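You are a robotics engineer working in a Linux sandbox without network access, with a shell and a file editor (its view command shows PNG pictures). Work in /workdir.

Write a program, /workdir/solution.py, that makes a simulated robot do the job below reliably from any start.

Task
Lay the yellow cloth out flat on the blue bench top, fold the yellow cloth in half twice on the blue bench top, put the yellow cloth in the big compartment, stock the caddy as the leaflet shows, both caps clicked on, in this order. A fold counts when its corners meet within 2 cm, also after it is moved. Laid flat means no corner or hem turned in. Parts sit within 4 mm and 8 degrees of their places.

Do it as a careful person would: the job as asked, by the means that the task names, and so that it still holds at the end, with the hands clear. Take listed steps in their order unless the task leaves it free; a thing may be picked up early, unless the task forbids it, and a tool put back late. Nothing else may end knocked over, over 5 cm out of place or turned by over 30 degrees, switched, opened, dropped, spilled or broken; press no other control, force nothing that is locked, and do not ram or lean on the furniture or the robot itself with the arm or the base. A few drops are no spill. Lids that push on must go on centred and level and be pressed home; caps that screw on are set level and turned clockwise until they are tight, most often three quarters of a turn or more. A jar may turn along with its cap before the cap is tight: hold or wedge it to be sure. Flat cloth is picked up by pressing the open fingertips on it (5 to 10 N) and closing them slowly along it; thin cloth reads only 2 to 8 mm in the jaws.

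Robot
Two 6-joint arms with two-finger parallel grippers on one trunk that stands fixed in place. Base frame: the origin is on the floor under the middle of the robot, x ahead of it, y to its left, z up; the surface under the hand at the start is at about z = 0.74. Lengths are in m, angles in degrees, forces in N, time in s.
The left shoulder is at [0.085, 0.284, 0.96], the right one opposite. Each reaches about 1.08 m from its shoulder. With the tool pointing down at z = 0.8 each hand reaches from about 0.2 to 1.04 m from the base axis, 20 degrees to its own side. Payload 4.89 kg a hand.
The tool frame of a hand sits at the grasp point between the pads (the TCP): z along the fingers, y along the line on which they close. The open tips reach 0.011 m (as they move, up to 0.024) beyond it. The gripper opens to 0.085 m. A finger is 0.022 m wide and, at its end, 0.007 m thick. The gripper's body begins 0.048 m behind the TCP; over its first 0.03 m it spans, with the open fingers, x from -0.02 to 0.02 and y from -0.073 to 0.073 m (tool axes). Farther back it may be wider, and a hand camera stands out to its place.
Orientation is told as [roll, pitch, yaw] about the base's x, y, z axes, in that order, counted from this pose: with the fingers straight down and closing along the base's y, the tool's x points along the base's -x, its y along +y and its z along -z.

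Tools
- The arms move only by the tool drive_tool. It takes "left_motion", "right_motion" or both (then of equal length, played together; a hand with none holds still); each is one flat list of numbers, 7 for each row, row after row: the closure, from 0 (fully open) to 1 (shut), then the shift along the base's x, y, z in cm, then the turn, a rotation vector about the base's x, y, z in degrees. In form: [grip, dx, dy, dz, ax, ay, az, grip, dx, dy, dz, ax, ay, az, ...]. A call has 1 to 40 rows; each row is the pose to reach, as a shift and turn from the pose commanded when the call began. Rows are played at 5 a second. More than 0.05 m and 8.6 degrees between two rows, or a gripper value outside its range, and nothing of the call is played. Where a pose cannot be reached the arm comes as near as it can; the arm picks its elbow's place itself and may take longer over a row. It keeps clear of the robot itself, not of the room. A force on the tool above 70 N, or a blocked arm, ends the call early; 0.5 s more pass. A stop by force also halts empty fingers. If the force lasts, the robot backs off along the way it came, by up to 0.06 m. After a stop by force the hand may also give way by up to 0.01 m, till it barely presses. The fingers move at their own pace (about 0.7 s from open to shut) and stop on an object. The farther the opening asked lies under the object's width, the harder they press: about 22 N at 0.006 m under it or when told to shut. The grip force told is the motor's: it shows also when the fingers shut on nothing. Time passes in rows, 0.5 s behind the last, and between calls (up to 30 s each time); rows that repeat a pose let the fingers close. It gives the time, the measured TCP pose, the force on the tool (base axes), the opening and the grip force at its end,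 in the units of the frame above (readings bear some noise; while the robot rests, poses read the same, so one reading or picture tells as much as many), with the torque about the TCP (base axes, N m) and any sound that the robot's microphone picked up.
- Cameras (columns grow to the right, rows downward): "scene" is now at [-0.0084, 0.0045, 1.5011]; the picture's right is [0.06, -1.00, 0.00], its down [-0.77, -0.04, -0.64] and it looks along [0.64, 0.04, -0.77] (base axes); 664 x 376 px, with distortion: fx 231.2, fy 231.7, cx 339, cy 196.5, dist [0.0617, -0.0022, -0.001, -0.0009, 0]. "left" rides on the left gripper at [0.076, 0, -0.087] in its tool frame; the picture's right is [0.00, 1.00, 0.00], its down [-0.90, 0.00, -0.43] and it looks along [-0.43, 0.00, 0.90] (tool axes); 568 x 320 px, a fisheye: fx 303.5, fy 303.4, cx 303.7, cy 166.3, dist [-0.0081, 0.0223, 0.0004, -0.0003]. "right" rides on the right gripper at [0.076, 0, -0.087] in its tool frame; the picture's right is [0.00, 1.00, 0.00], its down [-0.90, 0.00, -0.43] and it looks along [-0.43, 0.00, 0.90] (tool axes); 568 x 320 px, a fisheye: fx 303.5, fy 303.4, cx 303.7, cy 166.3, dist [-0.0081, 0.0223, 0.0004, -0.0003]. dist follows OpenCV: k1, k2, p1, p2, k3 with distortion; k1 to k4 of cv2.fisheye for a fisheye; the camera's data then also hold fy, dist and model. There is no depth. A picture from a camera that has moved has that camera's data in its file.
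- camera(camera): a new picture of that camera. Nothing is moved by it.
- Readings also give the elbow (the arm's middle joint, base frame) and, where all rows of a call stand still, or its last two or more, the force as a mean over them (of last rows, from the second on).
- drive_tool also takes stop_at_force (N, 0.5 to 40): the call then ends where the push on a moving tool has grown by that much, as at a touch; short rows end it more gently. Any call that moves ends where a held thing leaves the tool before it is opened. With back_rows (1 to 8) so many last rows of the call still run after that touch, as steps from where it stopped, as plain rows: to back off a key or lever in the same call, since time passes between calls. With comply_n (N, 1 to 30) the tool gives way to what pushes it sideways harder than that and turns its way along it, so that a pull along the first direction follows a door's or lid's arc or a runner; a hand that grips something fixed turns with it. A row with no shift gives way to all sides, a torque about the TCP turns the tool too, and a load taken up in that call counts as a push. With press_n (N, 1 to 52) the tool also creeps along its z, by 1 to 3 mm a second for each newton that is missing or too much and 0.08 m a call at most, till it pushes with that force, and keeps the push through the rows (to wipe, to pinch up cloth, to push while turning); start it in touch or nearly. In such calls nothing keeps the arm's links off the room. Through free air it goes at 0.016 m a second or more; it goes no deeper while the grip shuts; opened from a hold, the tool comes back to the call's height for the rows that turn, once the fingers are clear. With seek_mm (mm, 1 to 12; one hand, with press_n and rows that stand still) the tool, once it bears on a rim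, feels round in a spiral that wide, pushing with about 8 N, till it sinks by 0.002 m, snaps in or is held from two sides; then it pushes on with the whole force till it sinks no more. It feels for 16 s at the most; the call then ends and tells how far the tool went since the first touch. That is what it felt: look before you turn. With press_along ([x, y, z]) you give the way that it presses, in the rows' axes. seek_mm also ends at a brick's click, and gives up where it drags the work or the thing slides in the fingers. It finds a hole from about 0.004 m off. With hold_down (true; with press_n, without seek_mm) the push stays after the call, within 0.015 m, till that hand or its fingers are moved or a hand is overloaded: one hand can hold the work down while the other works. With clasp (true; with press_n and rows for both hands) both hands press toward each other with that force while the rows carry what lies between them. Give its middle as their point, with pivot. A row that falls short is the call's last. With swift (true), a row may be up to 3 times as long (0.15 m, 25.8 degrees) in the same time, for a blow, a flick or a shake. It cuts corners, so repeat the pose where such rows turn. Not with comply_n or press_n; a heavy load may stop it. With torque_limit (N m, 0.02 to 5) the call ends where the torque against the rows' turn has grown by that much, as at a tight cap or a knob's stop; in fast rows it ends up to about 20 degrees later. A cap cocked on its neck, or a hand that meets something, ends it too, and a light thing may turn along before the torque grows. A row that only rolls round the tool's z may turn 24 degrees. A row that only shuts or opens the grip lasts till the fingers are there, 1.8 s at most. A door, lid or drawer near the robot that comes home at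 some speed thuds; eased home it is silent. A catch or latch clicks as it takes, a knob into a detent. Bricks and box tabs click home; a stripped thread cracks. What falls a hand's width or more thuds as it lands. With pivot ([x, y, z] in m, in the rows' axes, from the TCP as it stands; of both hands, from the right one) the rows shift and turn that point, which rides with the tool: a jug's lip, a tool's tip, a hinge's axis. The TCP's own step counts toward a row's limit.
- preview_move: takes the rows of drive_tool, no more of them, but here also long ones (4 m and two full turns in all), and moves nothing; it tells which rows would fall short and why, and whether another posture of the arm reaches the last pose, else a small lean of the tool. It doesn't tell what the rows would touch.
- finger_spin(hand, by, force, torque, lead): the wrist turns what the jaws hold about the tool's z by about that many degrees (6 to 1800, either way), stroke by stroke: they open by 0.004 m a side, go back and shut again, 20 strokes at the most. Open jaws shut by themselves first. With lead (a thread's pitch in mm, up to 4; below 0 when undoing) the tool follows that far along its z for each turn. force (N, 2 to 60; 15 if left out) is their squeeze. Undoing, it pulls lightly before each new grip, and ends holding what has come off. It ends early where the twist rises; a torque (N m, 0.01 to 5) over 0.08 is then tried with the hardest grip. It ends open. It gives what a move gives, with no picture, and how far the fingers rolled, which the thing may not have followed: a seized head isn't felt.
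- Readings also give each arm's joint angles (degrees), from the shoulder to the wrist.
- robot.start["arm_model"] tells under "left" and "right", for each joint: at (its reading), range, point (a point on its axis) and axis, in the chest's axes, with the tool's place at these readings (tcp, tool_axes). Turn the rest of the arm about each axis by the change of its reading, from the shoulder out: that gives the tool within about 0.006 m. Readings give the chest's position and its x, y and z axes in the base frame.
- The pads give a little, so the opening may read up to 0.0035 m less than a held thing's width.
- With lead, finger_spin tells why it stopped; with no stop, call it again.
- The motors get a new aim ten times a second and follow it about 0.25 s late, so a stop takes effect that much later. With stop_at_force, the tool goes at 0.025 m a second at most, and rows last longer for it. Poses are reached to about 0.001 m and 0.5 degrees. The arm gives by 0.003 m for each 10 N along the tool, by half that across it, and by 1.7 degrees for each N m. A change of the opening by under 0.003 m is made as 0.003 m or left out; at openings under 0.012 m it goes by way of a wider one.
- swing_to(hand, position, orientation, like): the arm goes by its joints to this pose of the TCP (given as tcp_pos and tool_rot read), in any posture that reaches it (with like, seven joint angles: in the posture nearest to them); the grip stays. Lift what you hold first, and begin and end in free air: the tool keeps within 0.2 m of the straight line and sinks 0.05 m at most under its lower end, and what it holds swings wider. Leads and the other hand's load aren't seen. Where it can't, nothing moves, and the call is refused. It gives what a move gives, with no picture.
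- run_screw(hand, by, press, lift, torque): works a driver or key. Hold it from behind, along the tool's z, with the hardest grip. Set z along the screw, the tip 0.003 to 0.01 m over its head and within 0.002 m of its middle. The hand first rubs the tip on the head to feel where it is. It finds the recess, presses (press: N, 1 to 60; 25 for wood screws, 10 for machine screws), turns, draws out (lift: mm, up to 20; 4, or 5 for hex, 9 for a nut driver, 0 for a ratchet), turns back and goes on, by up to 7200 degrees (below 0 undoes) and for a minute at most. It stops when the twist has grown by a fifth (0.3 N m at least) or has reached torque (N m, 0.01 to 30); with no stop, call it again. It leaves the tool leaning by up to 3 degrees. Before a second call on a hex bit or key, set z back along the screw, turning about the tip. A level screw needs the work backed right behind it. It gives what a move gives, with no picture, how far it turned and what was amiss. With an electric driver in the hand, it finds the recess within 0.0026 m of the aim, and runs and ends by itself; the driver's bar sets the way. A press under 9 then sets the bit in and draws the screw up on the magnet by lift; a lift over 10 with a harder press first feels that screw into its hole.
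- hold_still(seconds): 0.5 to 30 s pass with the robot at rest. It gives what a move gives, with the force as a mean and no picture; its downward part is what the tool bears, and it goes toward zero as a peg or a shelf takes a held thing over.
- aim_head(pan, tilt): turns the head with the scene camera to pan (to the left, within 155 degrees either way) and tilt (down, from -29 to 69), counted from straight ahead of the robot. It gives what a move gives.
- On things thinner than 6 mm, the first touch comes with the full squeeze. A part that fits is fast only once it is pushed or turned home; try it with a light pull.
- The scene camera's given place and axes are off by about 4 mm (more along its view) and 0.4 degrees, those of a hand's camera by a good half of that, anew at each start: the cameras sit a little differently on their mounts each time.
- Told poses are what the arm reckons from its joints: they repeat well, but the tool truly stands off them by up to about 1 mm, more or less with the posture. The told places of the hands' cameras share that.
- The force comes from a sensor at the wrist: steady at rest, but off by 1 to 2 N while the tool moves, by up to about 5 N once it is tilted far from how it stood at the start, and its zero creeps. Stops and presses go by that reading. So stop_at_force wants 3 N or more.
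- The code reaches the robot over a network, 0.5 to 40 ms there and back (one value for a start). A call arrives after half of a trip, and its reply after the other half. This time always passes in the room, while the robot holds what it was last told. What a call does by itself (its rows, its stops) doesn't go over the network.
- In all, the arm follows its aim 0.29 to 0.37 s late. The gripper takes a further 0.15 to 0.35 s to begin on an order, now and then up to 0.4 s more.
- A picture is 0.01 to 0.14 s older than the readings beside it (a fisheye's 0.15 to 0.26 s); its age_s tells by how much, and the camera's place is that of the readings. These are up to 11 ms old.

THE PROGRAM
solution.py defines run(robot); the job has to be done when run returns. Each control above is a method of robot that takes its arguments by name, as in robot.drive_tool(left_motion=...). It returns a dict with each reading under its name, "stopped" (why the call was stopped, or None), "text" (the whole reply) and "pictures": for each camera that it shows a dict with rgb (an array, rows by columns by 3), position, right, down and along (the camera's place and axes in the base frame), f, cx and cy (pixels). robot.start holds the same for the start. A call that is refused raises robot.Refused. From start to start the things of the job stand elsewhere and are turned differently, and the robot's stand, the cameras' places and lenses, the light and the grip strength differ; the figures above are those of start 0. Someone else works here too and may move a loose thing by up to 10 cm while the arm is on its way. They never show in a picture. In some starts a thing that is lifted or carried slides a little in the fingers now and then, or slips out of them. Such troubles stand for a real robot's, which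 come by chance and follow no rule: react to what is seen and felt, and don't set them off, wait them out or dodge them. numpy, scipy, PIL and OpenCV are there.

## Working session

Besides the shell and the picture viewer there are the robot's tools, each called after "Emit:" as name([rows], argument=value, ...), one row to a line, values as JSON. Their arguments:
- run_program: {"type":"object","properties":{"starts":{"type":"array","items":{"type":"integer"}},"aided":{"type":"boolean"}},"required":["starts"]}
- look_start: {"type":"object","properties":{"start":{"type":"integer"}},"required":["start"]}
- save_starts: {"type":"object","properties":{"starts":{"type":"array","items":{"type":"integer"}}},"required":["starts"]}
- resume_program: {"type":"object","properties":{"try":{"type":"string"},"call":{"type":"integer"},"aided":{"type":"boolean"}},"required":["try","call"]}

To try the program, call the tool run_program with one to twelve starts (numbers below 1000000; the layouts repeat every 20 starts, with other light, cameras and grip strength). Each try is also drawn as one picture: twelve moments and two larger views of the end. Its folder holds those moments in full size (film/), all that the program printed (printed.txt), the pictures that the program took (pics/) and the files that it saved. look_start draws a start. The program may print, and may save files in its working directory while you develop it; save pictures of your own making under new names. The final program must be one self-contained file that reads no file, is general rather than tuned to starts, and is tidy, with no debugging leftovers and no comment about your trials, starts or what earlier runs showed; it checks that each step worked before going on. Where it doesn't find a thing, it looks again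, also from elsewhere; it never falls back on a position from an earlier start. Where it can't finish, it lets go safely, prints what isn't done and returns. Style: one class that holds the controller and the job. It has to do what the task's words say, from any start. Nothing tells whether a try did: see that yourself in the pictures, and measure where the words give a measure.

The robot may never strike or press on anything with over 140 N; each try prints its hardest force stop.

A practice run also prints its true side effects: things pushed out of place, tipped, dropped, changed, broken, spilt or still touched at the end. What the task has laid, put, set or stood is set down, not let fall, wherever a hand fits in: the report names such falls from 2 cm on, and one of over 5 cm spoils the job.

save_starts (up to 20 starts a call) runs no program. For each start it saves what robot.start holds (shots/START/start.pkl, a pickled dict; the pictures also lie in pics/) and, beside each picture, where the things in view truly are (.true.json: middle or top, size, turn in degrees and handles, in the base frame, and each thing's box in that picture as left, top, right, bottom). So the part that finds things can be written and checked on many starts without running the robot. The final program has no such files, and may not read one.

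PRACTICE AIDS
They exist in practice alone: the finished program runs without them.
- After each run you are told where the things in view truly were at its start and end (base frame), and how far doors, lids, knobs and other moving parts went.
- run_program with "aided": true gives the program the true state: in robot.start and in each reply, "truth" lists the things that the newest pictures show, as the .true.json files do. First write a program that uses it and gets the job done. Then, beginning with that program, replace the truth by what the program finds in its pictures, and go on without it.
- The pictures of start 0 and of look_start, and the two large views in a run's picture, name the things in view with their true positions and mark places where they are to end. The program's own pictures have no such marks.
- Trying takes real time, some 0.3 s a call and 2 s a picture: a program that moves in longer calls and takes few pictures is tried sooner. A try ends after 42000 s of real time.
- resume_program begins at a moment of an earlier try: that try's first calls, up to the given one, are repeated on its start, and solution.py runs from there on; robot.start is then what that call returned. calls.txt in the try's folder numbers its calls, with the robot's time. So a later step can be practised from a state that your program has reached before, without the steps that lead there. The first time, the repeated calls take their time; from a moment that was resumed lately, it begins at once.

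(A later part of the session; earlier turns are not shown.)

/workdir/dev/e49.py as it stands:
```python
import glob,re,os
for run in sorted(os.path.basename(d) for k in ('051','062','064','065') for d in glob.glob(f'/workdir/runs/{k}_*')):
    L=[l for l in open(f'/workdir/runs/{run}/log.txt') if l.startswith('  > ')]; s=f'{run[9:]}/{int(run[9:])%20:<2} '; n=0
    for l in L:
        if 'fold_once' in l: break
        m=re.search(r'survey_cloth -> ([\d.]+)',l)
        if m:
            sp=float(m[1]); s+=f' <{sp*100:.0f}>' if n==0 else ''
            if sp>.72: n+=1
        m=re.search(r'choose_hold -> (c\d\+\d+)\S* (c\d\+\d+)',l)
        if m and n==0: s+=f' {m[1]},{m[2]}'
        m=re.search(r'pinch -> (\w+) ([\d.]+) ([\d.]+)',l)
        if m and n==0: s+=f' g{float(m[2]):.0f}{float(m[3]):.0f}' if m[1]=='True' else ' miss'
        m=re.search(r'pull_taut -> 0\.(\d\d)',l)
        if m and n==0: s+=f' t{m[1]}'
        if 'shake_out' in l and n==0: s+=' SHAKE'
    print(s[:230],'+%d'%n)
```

```bash
cd /workdir; sed -n 232,256p src/50_cloth.py; cat src/40_motion.py
```

```text
        for depth in np.arange(0.016 + 0.014 * (corner.odds > 0.2), 0.045, 0.002):
            spot = corner.at + depth * corner.inward
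            if read_map(cloth.grid, cloth.mask, [spot + 0.024 * closing, spot - 0.024 * closing]).min() > 0.5:
                return spot, closing, 0.045
        return corner.at + 0.028 * corner.inward, closing, 0.06

    def hem_grasp(self, cloth, corner, other, outward):
        """A pinch across a straight piece of hem, near a corner but clear of its tip; None if there is no such piece."""
        line = unit(other - corner)
        along, out = (cloth.edge - corner) @ line, (cloth.edge - corner) @ outward
        for inset in np.arange(0.03, 0.075, 0.006):
            hem = out[(np.abs(out) < 0.04) & (np.abs(along - inset) < 0.011)]
            if len(hem) and np.ptp(hem) < 0.006:
                return corner + inset * line + (hem.max() - 0.015) * outward, outward, 0.04
        return None

    def cloth_holds(self, cloth, tried, crosswise, stubborn):
        """Ways to hold the cloth with both hands: their worth, the grasps, the side's outward direction, if it is a hem.

        Of a cloth that is nearly spread, the hem is preferred that is likely to be turned, as the sides next to it are short.
        A corner that stays turned in is made to trail, best over the bench's edge and on the right."""
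        sides = []
        if cloth.quad and cloth.spread > 0.72:
            ends = [SimpleNamespace(at=at, odds=max(corner.odds * (dist(corner.at, at) < 0.015) for corner in cloth.corners))
                    for at in cloth.quad.corners]


class CaddyJob:
    """The controller of both arms and the job that they do."""

    def __init__(self, robot):
        self.robot = robot
        self.reading = robot.start
        self.pos, self.rot = {}, {}
        self.grip = {hand: closure(self.gap(hand)) if self.gap(hand) > 0.01 else 1.0 for hand in HANDS}
        for hand in HANDS:
            self.adopt_measured_pose(hand)
        self.clicks = 0
        self.trim = {hand: np.zeros(6) for hand in HANDS}
        self.white = None
        self.caddy = self.tray = None
        self.parts, self.stocked = {}, set()
        self.free_grid = make_grid((0.7, 0.0), (0.55, 0.8), 0.004)
        self.free = np.zeros(self.free_grid.shape, bool)
        self.zone = self.bench_edge = self.cloth_at = None
        self.laid_toward, self.lays = np.zeros(2), iter(range(LAYS))

    # ------------------------------------------------------------ readings

    def gap(self, hand):
        return self.reading[hand + "_finger_gap"]

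    def force(self, hand):
        return np.array(self.reading[hand + "_wrist_force"], float)

    def measured(self, hand):
        return (np.array(self.reading[hand + "_tcp_pos"], float),
                Rotation.from_euler("xyz", self.reading[hand + "_tool_rot"], degrees=True))

    def adopt_measured_pose(self, hand):
        """Take the commanded pose from the readings, allowing for how the arm gives under a push."""
        pos, self.rot[hand] = self.measured(hand)
        force, fingers = self.force(hand), self.rot[hand].apply(-UP)
        give = 0.00015 * (force + fingers * (force @ fingers))
        self.pos[hand] = pos - give if np.linalg.norm(force) > 2.5 else pos

    def look(self, camera):
        view = make_view(self.robot.camera(camera=camera)["pictures"][camera])
        if camera in HANDS:
            view = trimmed(view, self.trim[camera])
            view.valid = np.float32(~finger_shadow(view, *self.measured(camera), self.gap(camera)))
        if self.zone is None:
            top = cv2.GaussianBlur(from_above(view, self.free_grid), (0, 0), 0.6)
            self.free |= is_bench(top) | grown(cloth_mask(top, self.free_grid.step), 2)
        return view

    # ------------------------------------------------------------ moving

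    def motion(self, hand, rows):
        return [float(number) for grip, pos, rot in rows
                for number in (grip, *(100 * (pos - self.pos[hand])), *(rot * self.rot[hand].inv()).as_rotvec(degrees=True))]

    def drive(self, rows, **options):
        """Play rows of (closure, position, rotation) for one or both hands; tells if all were played."""
        count = max(map(len, rows.values()))
        for first in range(0, count, 40):
            motions = {}
            for hand, poses in rows.items():
                poses = (poses + poses[-1:] * count)[first:min(first + 40, count)]
                motions[hand + "_motion"] = self.motion(hand, poses)
                self.grip[hand], self.pos[hand], self.rot[hand] = poses[-1]
            self.reading = self.robot.drive_tool(**motions, **options)
            self.clicks += any(sound in str(self.reading.get("heard")) for sound in ("snap", "click"))
            cut_short = bool(self.reading["stopped"])
            for hand in rows:
                pos, rot = self.measured(hand)
                off, turned = dist(pos, self.pos[hand]), math.degrees((rot * self.rot[hand].inv()).magnitude())
                loaded = np.linalg.norm(self.force(hand)) > 2.5
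                cut_short |= "press_n" not in options and (off > 0.008 + 0.01 * loaded or turned > 4)
                cut_short |= "approached as far as" in self.reading["text"]
                if cut_short or "press_n" in options or (not loaded and (off > 0.0015 or turned > 0.8)):
                    self.adopt_measured_pose(hand)
            if cut_short:
                for hand in rows:
                    self.adopt_measured_pose(hand)
                return False
        return True

    def rows_through(self, stations, step=0.04):
        """Rows that lead the hands together through stations, each {hand: (position, rotation, closure)}."""
        now = {hand: (self.pos[hand], self.rot[hand], self.grip[hand]) for hand in set().union(*stations)}
        rows = {hand: [] for hand in now}
        for station in stations:
            goal = {hand: tuple(old if new is None else new
                                for old, new in itertools.zip_longest(now[hand], station.get(hand, ())))
                    for hand in now}
            turn = {hand: (goal[hand][1] * now[hand][1].inv()).as_rotvec(degrees=True) for hand in now}
            count = max(math.ceil(max(dist(goal[hand][0], now[hand][0]) / step, np.linalg.norm(turn[hand]) / 8, 0.5))
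                        for hand in now)
            for hand, share in itertools.product(now, np.arange(1, count + 1) / count):
                rows[hand].append((goal[hand][2], now[hand][0] + share * (goal[hand][0] - now[hand][0]),
                                   Rotation.from_rotvec(share * turn[hand], degrees=True) * now[hand][1]))
            now = goal
        return rows

    def follow(self, *stations, step=0.04, **options):
        """Lead the hands through stations; tells if they got to the last one."""
        return self.drive(self.rows_through(stations, step), **options)

    def move(self, hand, pos=None, rot=None, grip=None, **options):
        return self.follow({hand: (pos, rot, grip)}, **options)

    def route(self, goals, height):
        """Stations that take the hands up to a safe height, across and down to {hand: (position, rotation, closure)}."""
        stations = [{} for _ in range(4)]
        for hand, (pos, rot, *grip) in goals.items():
            ends = [(xyz(p, max(p[2], height)), r) for p, r in ((self.pos[hand], self.rot[hand]), (pos, rot))]
            yaws = [wrap(yaw_of(r) - arm_heading(hand, p)) + arm_heading(hand, p) for p, r in ends]
            leans = [(yawed(-yaw) * r).as_rotvec() for yaw, (_, r) in zip(yaws, ends)]
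            for station, share in zip(stations, np.linspace(0, 1, 4)):
                place, yaw, lean = ((1 - share) * a + share * b for a, b in ((ends[0][0], ends[1][0]), yaws, leans))
                turn = within_reach(hand, place, yawed(yaw) * Rotation.from_rotvec(lean))
                station[hand] = (place, turn, *grip) if share else (place, turn)
        return stations + [goals, goals]

    def can_follow(self, stations):
        """Tells if the arms can pass through stations without meeting each other or the body."""
        motions = {hand + "_motion": self.motion(hand, [(0.5, *station[hand][:2]) for station in stations]) for hand in stations[0]}
        return "fall short" not in self.robot.preview_move(**motions)["text"]

    def draw_back(self, hand, height):
        """Bring a hand a little toward its own shoulder, away from the other one and from the end of its reach."""
        home = xyz(ARM_BASE[hand][:2] + [0.4, 0.0], max(self.pos[hand][2], height))
        gently = {"step": 0.01, "stop_at_force": 12}
        self.move(hand, self.pos[hand] + 0.02 * UP + 0.02 * unit(home - self.pos[hand]), **gently)
        self.move(hand, xyz(self.pos[hand], home[2]), **gently)
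        self.move(hand, self.pos[hand] + min(0.15, dist(home, self.pos[hand])) * unit(home - self.pos[hand]), **gently)

    def travel(self, goals, height):
        """Take the hands to their goals over a safe height; where they are held up, draw back and try again."""
        if self.follow(*self.route(goals, height)):
            return True
        for hand in HANDS:
            self.draw_back(hand, height)
        return all(self.follow(*self.route({hand: goal}, height)) for hand, goal in goals.items())
```

```bash
cd /workdir/dev && cat cl.py; cat e43.py; python e49.py; ls ../runs/089_start225; cat e48.py
```

```text
"""offline view of clean runs: surveys"""
import sys,glob,json,os,numpy as np,cv2
sys.path.insert(0,'/workdir/dev')
src=''.join(open(f).read() for f in sorted(glob.glob('/workdir/src/*.py')))
exec(compile(src,'src','exec'))
from PIL import Image
def bgr(a): return np.ascontiguousarray(np.clip(a,0,255).astype(np.uint8)[...,::-1])
def pics(run):
    out=[]
    for f in sorted(glob.glob(f'/workdir/runs/{run}/pics/*.json')):
        if f.endswith('.true.json'): continue
        n,cam=os.path.basename(f)[:-5].split('_')
        d=json.load(open(f)); d['n']=int(n); d['cam']=cam; d['file']=f[:-5]+'.png'
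        out.append(d)
    return out
def view(d):
    v=make_view({**d,'rgb':np.array(Image.open(d['file']).convert('RGB'))})
    if d['cam']!='scene':
        # tool axes from the camera's
        r,dn,al=v.axes
        Rc=np.array([[0,1,0],[-0.903,0,-0.429],[-0.429,0,0.903]])
        T=v.axes.T@Rc   # tool->base
        rot=Rotation.from_matrix(T@np.diag([-1,1,-1]))
        pos=v.origin-rot.apply(CAMERA_AT)
        v.pos,v.rot=pos,rot
        v.valid=np.float32(~finger_shadow(v,pos,rot,0.085))
    return v
def calls(run):
    return [l.split() for l in open(f'/workdir/runs/{run}/calls.txt')]
def surveys(run):
    P=pics(run); out=[]
    cams=[c for c in calls(run) if c[-1]=='camera']
    P=[p for p in P if p['n']>0]
    for p,c in zip(P,cams): p['call'],p['t']=int(c[0]),float(c[1])
    for a,b in zip(P,P[1:]):
        if a['cam']==b['cam']=='right' and a['position'][2]>1.04 and b['position'][2]>1.04 and -0.01<b['position'][0]-a['position'][0]<0.27 and b['call']==a['call']+2 and a['along'][2]<-0.9:
            out.append((a,b))
    return out
def cloth_of(a,b):
    va,vb=view(a),view(b)
    h=vb.origin[2]-BENCH_Z
    c=vb.origin[:2]+[-0.16*h,0.21*h]
    return see_cloth([va,vb],c),va,vb,c
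def sheet(tiles,cols,name):
    h,w=tiles[0].shape[:2]
    while len(tiles)%cols: tiles.append(np.zeros((h,w,3),np.uint8))
    cv2.imwrite(name,np.vstack([np.hstack(tiles[i:i+cols]) for i in range(0,len(tiles),cols)]))
if __name__=='__main__':
    tiles=[]
    for run in sys.argv[1:]:
        for k,(a,b) in enumerate(surveys(run)):
            cl,va,vb,c=cloth_of(a,b)
            g=make_grid(c+[.01,0],0.2,0.002)
            im=bgr(from_above(vb,g))[::-1,::-1].copy()
            q=cl.quad if cl else None
            s=f'{run[-3:]} #{k} call {b["call"]} t {b["t"]:.0f} sp {cl.spread:.3f}' if cl else 'none'
            print(s, '' if q is None else f'sides {np.round(q.sides*1e3)} blunt {np.round(q.blunt*1e3,1)} wavy {q.wavy*1e3:.1f}')
            cv2.putText(im,f'{run[-3:]} #{k} {cl.spread:.2f}' if cl else '',(3,14),0,0.5,(255,255,255),1)
            tiles.append(im)
    sheet(tiles,8,'/workdir/tmp/cl.png')
from cl import *
import pickle
D={}
for run in sorted(os.path.basename(d) for d in glob.glob('/workdir/runs/'+sys.argv[1]+'*')):
    S=surveys(run); print(run,len(S))
    D[run]=[]
    for k,(a,b) in enumerate(S):
        cl=cloth_of(a,b)[0]
        if cl is None: print('  none'); continue
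        q=cl.quad
        if q is not None and cl.spread>.9:
            K=corners_from(cl,way(90)); order=[np.argmin(np.linalg.norm(q.corners-x,axis=1)) for x in K]
            need=next((l for l in range(12) if is_flat(cl,l)),99)
            print('   #%d %.3f'%(k,cl.spread),'FL NL NR FR',np.round(q.blunt[order]*1e3,1),'sides L N R F',np.round(q.sides[order]*1e3),'wavy %.1f'%(q.wavy*1e3),'needs',need)
        elif q is not None and is_halved(cl): print('   #%d halved'%k)
        elif q is not None and is_quartered(cl): print('   #%d quartered'%k)
104/4   <20> c2+37,c1+26 g22 t24 <87> +2
105/5   <24> c2+29,c0+28 g34 t32 <44> c2+37,c1+24 g113 t20 <43> c1+7,c0+32 g22 t20 <97> +3
106/6   <21> c2+46,c0+30 g33 t30 <39> c2+28,c1+23 g33 t19 <43> c1+21,c0+31 g44 t20 <41> c2+25,c1+2 g54 t21 <36> g852 SHAKE <34> c1+29,c0+33 g43 t18 <69> c3+23,c2+32 g26 t23 <86> +2
107/7   <18> c2+30,c0+25 g24 t26 <42> c2+23,c1+30 g33 t21 <40> c0+27,c1+29 g32 t21 <82> +4
108/8   <26> c2+40,c3+30 g43 t17 <50> c0+28,c3+22 g33 t21 <79> +6
109/9   <26> c2+30,c0+30 g34 t25 <42> c2+21,c3+31 g32 t20 <85> +6
110/10  <25> c2+30,c0+30 g34 t30 <41> c2+34,c1+21 g33 t21 <80> +5
111/11  <28> c0+51,c3+29 g73 t14 <28> c0+27,c2+23 g43 t25 <41> c0+32,c3+29 g42 t17 <55> c2+30,c3+36 g33 t21 <81> +4
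112/12  <24> c2+23,c0+28 g34 t30 <45> c2+43,c1+5 g32 t20 <96> +3
117/17  <24> c2+32,c3+30 g22 t22 <79> +23
118/18  <19> c2+35,c0+27 g23 t28 <39> c2+24,c1+10 g22 t21 <82> +3
121/1   <20> g855 SHAKE <30> c0+45,c2+31 g43 t26 <43> c0+30,c1+28 g42 t16 <69> c2+35,c1+33 miss <72> c3+79,c0+51 g102 t24 <76> +2
120/0   <18> c2+27,c0+24 g34 t25 <28> c1+37,c0+31 g32 t19 <79> +2
122/2   <21> c1+84,c0+29 g44 t20 <41> c2+34,c1+28 g42 t15 <72> c0+35,c1+40 miss <79> +3
123/3   <19> c2+32,c0+44 g34 t18 <34> c2+40,c1+29 g22 t29 <48> c0+31,c1+28 g32 t22 <86> +3
124/4   <20> c2+38,c1+26 g22 t26 <92> +2
132/12  <24> c2+22,c0+29 g44 t29 <47> c2+27,c1+18 g22 t23 <101> +1
133/13  <21> c2+25,c0+30 g24 t30 <42> c1+5,c0+29 g34 t20 <46> c1+17,c2+28 g33 t22 <40> c0+33,c3+25 g59 t21 <58> c0+41,c2+24 g43 t26 <43> c1+30,c2+57 g22 t19 <97> +5
134/14  <18> c2+27,c1+19 g32 t15 <52> c1+10,c3+27 g24 t29 <57> c2+33,c3+30 g24 t18 <73> +6
135/15  <24> c2+29,c0+62 g26 t20 <33> c3+65,c0+32 g34 t22 <75> +3
136/16  <20> c2+29,c3+30 g22 t23 <89> +8
137/17  <24> c2+29,c1+30 g32 t25 <84> +2
139/19  <26> c2+31,c3+30 g42 t21 <86> +3
141/1   <20> g852 SHAKE <39> c0+27,c2+22 g410 t24 <42> c0+25,c3+27 g33 t22 <30> c0+30,c3+41 g24 t21 <69> c0+32,c3+33 g22 t22 <98> +2
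160/0   <18> c2+32,c0+26 g33 t25 <38> c2+30,c1+29 g32 t24 <84> +5
161/1   <20> g853 SHAKE <39> c0+28,c2+19 g43 t26 <41> c0+27,c1+29 g42 t21 <71> c2+33,c1+34 g22 t22 <94> +11
163/3   <18> c2+35,c0+30 g34 t19 <25> c2+55,c0+32 g24 t26 <46> c2+34,c1+17 g33 t23 <92> +11
165/5   <24> c2+26,c1+20 g33 t17 <24> c2+29,c3+10 g24 t22 <23> c2+27,c0+33 g34 t27 <27> g853 SHAKE <33> c3+27,c2+29 g24 t21 <72> c1+31,c2+32 g23 t20 <82> +4
166/6   <22> c2+45,c0+29 g33 t22 <27> c2+29,c3+32 g33 t20 <67> c3+29,c0+29 g33 t22 <86> +3
167/7   <18> c2+30,c0+28 g24 t27 <42> c3+28,c0+32 g23 t20 <58> c3+28,c2+30 g22 t23 <98> +3
168/8   <26> c2+40,c3+29 g42 t19 <68> c1+33,c0+29 g13 t24 <92> +3
169/9   <26> c2+31,c0+27 g28 t24 <42> c3+29,c0+41 g210 t20 <71> c2+30,c1+17 g32 t21 <86> +3
170/10  <26> c2+30,c3+31 g22 t22 <74> +4
171/11  <28> c0+49,c3+28 g62 t15 <30> c2+33,c3+25 g22 t22 <77> +7
178/18  <18> c2+50,c3+30 g43 t14 <58> c1+30,c0+112 g32 t12 <64> c2+32,c1+36 g22 t22 <99> +1
179/19  <26> c2+31,c3+29 g32 t24 <80> +2
181/1   <20> c2+23,c0+39 g34 t26 <33> c2+26,c3+18 g32 t18 <52> c2+25,c1+30 g44 t22 <68> c3+31,c0+25 g22 t23 <91> +4
182/2   <21> c2+71,c0+29 g33 t24 <42> c2+18,c1+28 g32 t14 <82> +4
183/3   <18> c2+39,c1+39 g32 t13 <55> c1+31,c0+30 g24 t22 <91> +3
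184/4   <20> c2+36,c1+26 g23 t24 <91> +2
187/7   <18> c2+27,c0+26 g24 t27 <40> c2+24,c3+29 g23 t22 <90> +3
188/8   <26> c2+38,c3+29 g42 t19 <67> c1+28,c0+30 g32 t20 <74> +3
189/9   <26> c2+28,c0+31 g35 t25 <40> c3+30,c0+62 g24 t19 <57> c2+31,c1+41 g33 t16 <66> c3+33,c2+42 g82 t23 <99> +4
191/11  <28> c0+52,c3+32 g62 t14 <30> c2+30,c3+28 g34 t21 <79> +3
192/12  <24> c2+24,c0+27 g33 t33 <50> c3+28,c0+32 g28 t18 <72> c3+31,c2+22 g34 t21 <79> +3
194/14  <18> c2+26,c1+19 g42 t24 <79> +3
195/15  <24> c2+30,c0+36 g35 t28 <42> c2+57,c0+28 g39 t29 <43> c3+22,c0+28 g23 t22 <82> +8
197/17  <24> c2+32,c3+30 g33 t24 <82> +4
calls.txt
film
film.png
pics
printed.txt
solution.py
import numpy as np, itertools
C={224:[[0.535, 0.093, 0.749], [0.536, 0.092, 0.751], [0.535, 0.087, 0.757], [0.537, 0.092, 0.758]],
225:[[0.641, 0.254, 0.757], [0.641, 0.256, 0.759], [0.641, 0.255, 0.761], [0.654, 0.271, 0.753]],
227:[[0.585, 0.093, 0.762], [0.584, 0.1, 0.774], [0.578, 0.097, 0.752], [0.599, 0.105, 0.75]],
229:[[0.587, 0.112, 0.75], [0.591, 0.108, 0.757], [0.589, 0.111, 0.749], [0.608, 0.103, 0.749]],
230:[[0.486, 0.196, 0.749], [0.481, 0.195, 0.751], [0.479, 0.192, 0.753], [0.476, 0.205, 0.754]],
231:[[0.526, 0.157, 0.755], [0.531, 0.152, 0.758], [0.531, 0.154, 0.762], [0.527, 0.159, 0.749]],
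232:[[0.516, 0.111, 0.749], [0.516, 0.112, 0.751], [0.518, 0.106, 0.751], [0.522, 0.106, 0.753]],
233:[[0.579, 0.258, 0.758], [0.581, 0.259, 0.749], [0.581, 0.257, 0.753], [0.581, 0.255, 0.756]],
234:[[0.575, 0.072, 0.749], [0.575, 0.07, 0.751], [0.576, 0.07, 0.756], [0.582, 0.072, 0.756]],
235:[[0.648, 0.129, 0.759], [0.644, 0.133, 0.751], [0.641, 0.132, 0.754], [0.649, 0.128, 0.756]]}
for k,c in C.items():
    c=np.array(c)
    d3=[np.linalg.norm(a-b)*1e3 for a,b in itertools.combinations(c,2)]
    d2=[np.linalg.norm((a-b)[:2])*1e3 for a,b in itertools.combinations(c,2)]
    print(k,'3D',np.round(d3,0),round(max(d3),1),'2D',round(max(d2),1))
```

```bash
cd /workdir/dev && (python e43.py 089 > ../tmp/e43_089.txt & python e43.py 082 > ../tmp/e43_082.txt; wait); cat ../tmp/e43_089.txt
```

```text
089_start224 8
   #1 0.911 FL NL NR FR [13.2  7.   7.9 24.1] sides L N R F [297. 297. 272. 267.] wavy 14.8 needs 99
   #2 1.031 FL NL NR FR [ 1.3  4.   1.6 12.3] sides L N R F [298. 305. 297. 295.] wavy 3.0 needs 5
   #3 1.008 FL NL NR FR [4.4 2.9 1.4 1.9] sides L N R F [289. 301. 290. 297.] wavy 10.5 needs 7
   #4 1.026 FL NL NR FR [6.4 2.4 4.7 0.4] sides L N R F [299. 298. 296. 299.] wavy 1.7 needs 0
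   #5 halved
   #6 quartered
089_start225 20
   #8 0.963 FL NL NR FR [4.8 4.5 5.3 0.5] sides L N R F [291. 287. 289. 288.] wavy 3.3 needs 10
   #9 0.944 FL NL NR FR [6.  4.  2.6 3.1] sides L N R F [279. 283. 288. 291.] wavy 4.6 needs 99
   #10 0.951 FL NL NR FR [7.  3.5 4.6 0.4] sides L N R F [292. 290. 280. 285.] wavy 2.2 needs 99
   #11 0.942 FL NL NR FR [6.7 5.7 2.7 3.2] sides L N R F [276. 283. 290. 291.] wavy 3.9 needs 99
   #12 0.959 FL NL NR FR [1.  8.5 1.8 3.1] sides L N R F [289. 289. 288. 286.] wavy 2.6 needs 99
   #13 0.962 FL NL NR FR [9.8 2.1 0.8 0.9] sides L N R F [287. 290. 287. 289.] wavy 2.4 needs 10
   #14 0.949 FL NL NR FR [1.3 2.5 3.5 9.5] sides L N R F [282. 290. 283. 289.] wavy 8.7 needs 99
   #15 0.952 FL NL NR FR [ 8.1  1.3 10.4  3.4] sides L N R F [277. 289. 296. 288.] wavy 2.8 needs 99
   #16 0.966 FL NL NR FR [0.6 0.8 4.  9.9] sides L N R F [289. 289. 289. 290.] wavy 1.7 needs 9
   #17 halved
   #18 quartered
   #19 quartered
089_start226 34
   #3 0.968 FL NL NR FR [3.  0.3 6.2 0.7] sides L N R F [291. 292. 289. 284.] wavy 3.3 needs 9
   #4 0.981 FL NL NR FR [1.8 2.9 3.2 0.2] sides L N R F [292. 287. 292. 293.] wavy 2.4 needs 4
   #5 halved
   #6 halved
   #7 halved
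   #8 halved
   #9 halved
   #10 halved
   #11 halved
   #12 halved
   #17 0.926 FL NL NR FR [2.4 3.4 4.1 7.4] sides L N R F [273. 291. 280. 287.] wavy 4.4 needs 99
   #18 0.981 FL NL NR FR [0.1 1.7 2.3 6.5] sides L N R F [289. 296. 290. 291.] wavy 2.2 needs 4
   #32 0.959 FL NL NR FR [28.5  3.8 11.3  8.7] sides L N R F [285. 295. 292. 288.] wavy 13.3 needs 99
   #33 0.935 FL NL NR FR [13.4  1.7 11.2  5.3] sides L N R F [276. 294. 281. 290.] wavy 5.5 needs 99
089_start227 21
   #10 0.906 FL NL NR FR [11.1  4.8 10.8  0.5] sides L N R F [295. 296. 271. 260.] wavy 3.9 needs 99
   #11 0.972 FL NL NR FR [10.2  7.7  5.4  2.4] sides L N R F [285. 295. 291. 291.] wavy 3.4 needs 7
   #12 0.994 FL NL NR FR [11.7  4.6  5.7  6.2] sides L N R F [298. 292. 293. 292.] wavy 1.7 needs 8
   #13 0.999 FL NL NR FR [7.  1.3 4.4 5.8] sides L N R F [295. 297. 293. 291.] wavy 2.0 needs 4
   #14 0.985 FL NL NR FR [14.8  3.   5.7  7.3] sides L N R F [293. 293. 296. 289.] wavy 8.7 needs 10
   #15 0.995 FL NL NR FR [12.4  0.4  4.3  5.9] sides L N R F [294. 299. 292. 289.] wavy 4.3 needs 8
   #16 0.996 FL NL NR FR [ 0.8  2.4  4.7 14.9] sides L N R F [293. 294. 296. 292.] wavy 4.4 needs 7
   #17 0.987 FL NL NR FR [ 0.8  7.6 10.3  6.8] sides L N R F [297. 294. 287. 294.] wavy 4.7 needs 4
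   #18 halved
   #19 quartered
089_start228 30
   #15 0.914 FL NL NR FR [6.  3.6 6.6 0.5] sides L N R F [259. 291. 284. 293.] wavy 3.1 needs 99
   #16 0.962 FL NL NR FR [0.3 5.  7.  1.4] sides L N R F [283. 294. 280. 294.] wavy 8.1 needs 10
   #17 0.984 FL NL NR FR [4.  1.9 5.  0.7] sides L N R F [287. 292. 290. 297.] wavy 2.1 needs 3
   #18 0.956 FL NL NR FR [0.7 2.8 7.4 1.2] sides L N R F [283. 295. 279. 292.] wavy 5.0 needs 99
   #19 0.987 FL NL NR FR [3.8 2.1 4.8 0.4] sides L N R F [288. 293. 290. 297.] wavy 2.1 needs 2
   #20 0.951 FL NL NR FR [1.3 4.1 6.6 1.1] sides L N R F [283. 296. 276. 291.] wavy 3.7 needs 99
   #21 0.977 FL NL NR FR [3.8 0.7 6.4 0.5] sides L N R F [281. 290. 294. 298.] wavy 3.9 needs 10
   #22 0.953 FL NL NR FR [0.8 3.5 6.4 1. ] sides L N R F [282. 295. 278. 291.] wavy 3.4 needs 99
   #23 1.003 FL NL NR FR [4.2 0.4 5.2 0.6] sides L N R F [293. 298. 289. 297.] wavy 2.2 needs 0
   #24 halved
089_start229 8
   #3 0.958 FL NL NR FR [0.7 1.3 2.1 1.9] sides L N R F [283. 293. 290. 285.] wavy 2.8 needs 99
   #4 0.977 FL NL NR FR [0.6 2.1 4.  0.3] sides L N R F [285. 294. 291. 292.] wavy 3.5 needs 5
   #5 halved
   #6 quartered
   #7 quartered
089_start230 9
   #3 0.975 FL NL NR FR [4.  0.7 5.7 6.6] sides L N R F [289. 290. 293. 290.] wavy 2.4 needs 6
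   #4 0.965 FL NL NR FR [2.2 0.4 0.7 6.9] sides L N R F [283. 294. 284. 293.] wavy 6.9 needs 9
   #5 0.992 FL NL NR FR [0.6 1.8 3.  2.4] sides L N R F [293. 292. 292. 294.] wavy 2.6 needs 1
   #6 halved
   #7 quartered
   #8 quartered
089_start231 14
   #4 0.940 FL NL NR FR [ 8.6  4.   3.6 10.1] sides L N R F [284. 291. 276. 291.] wavy 7.4 needs 99
   #5 0.972 FL NL NR FR [6.7 2.7 1.2 4.5] sides L N R F [295. 282. 293. 289.] wavy 2.5 needs 7
   #6 0.971 FL NL NR FR [7.1 5.1 3.1 3.5] sides L N R F [284. 291. 295. 290.] wavy 2.5 needs 8
   #7 0.958 FL NL NR FR [5.2 4.2 0.6 4.2] sides L N R F [294. 274. 294. 289.] wavy 2.2 needs 99
   #8 0.953 FL NL NR FR [2.5 2.7 1.  6.9] sides L N R F [295. 291. 272. 290.] wavy 3.7 needs 99
   #9 0.973 FL NL NR FR [3.4 3.9 6.2 7.2] sides L N R F [285. 293. 296. 289.] wavy 3.2 needs 7
   #10 0.982 FL NL NR FR [0.5 1.2 3.5 7.4] sides L N R F [290. 295. 289. 293.] wavy 1.4 needs 4
   #11 halved
   #12 quartered
   #13 quartered
089_start232 8
   #3 1.001 FL NL NR FR [1.4 1.3 2.3 7.8] sides L N R F [294. 298. 296. 290.] wavy 2.2 needs 1
   #4 1.011 FL NL NR FR [0.2 1.9 3.1 1.3] sides L N R F [296. 292. 297. 297.] wavy 1.9 needs 0
   #5 halved
   #6 quartered
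089_start233 8
   #4 1.001 FL NL NR FR [3.  0.9 1.9 0.5] sides L N R F [294. 297. 293. 292.] wavy 2.3 needs 0
   #5 halved
   #6 quartered
   #7 quartered
089_start234 6
   #2 1.004 FL NL NR FR [5.5 2.7 1.2 3.5] sides L N R F [297. 298. 292. 291.] wavy 2.2 needs 0
   #3 halved
   #4 quartered
   #5 quartered
089_start235 12
   #5 0.983 FL NL NR FR [ 3.  10.3  0.4  3.5] sides L N R F [291. 290. 293. 292.] wavy 2.7 needs 6
   #6 0.988 FL NL NR FR [ 2.  10.6  1.   3. ] sides L N R F [291. 295. 293. 290.] wavy 2.0 needs 7
   #7 0.980 FL NL NR FR [ 2.   5.7  2.  14. ] sides L N R F [292. 294. 289. 292.] wavy 5.7 needs 6
   #8 0.982 FL NL NR FR [1.7 0.9 3.9 8.6] sides L N R F [291. 296. 290. 290.] wavy 1.6 needs 4
   #9 halved
   #10 quartered
   #11 quartered
```

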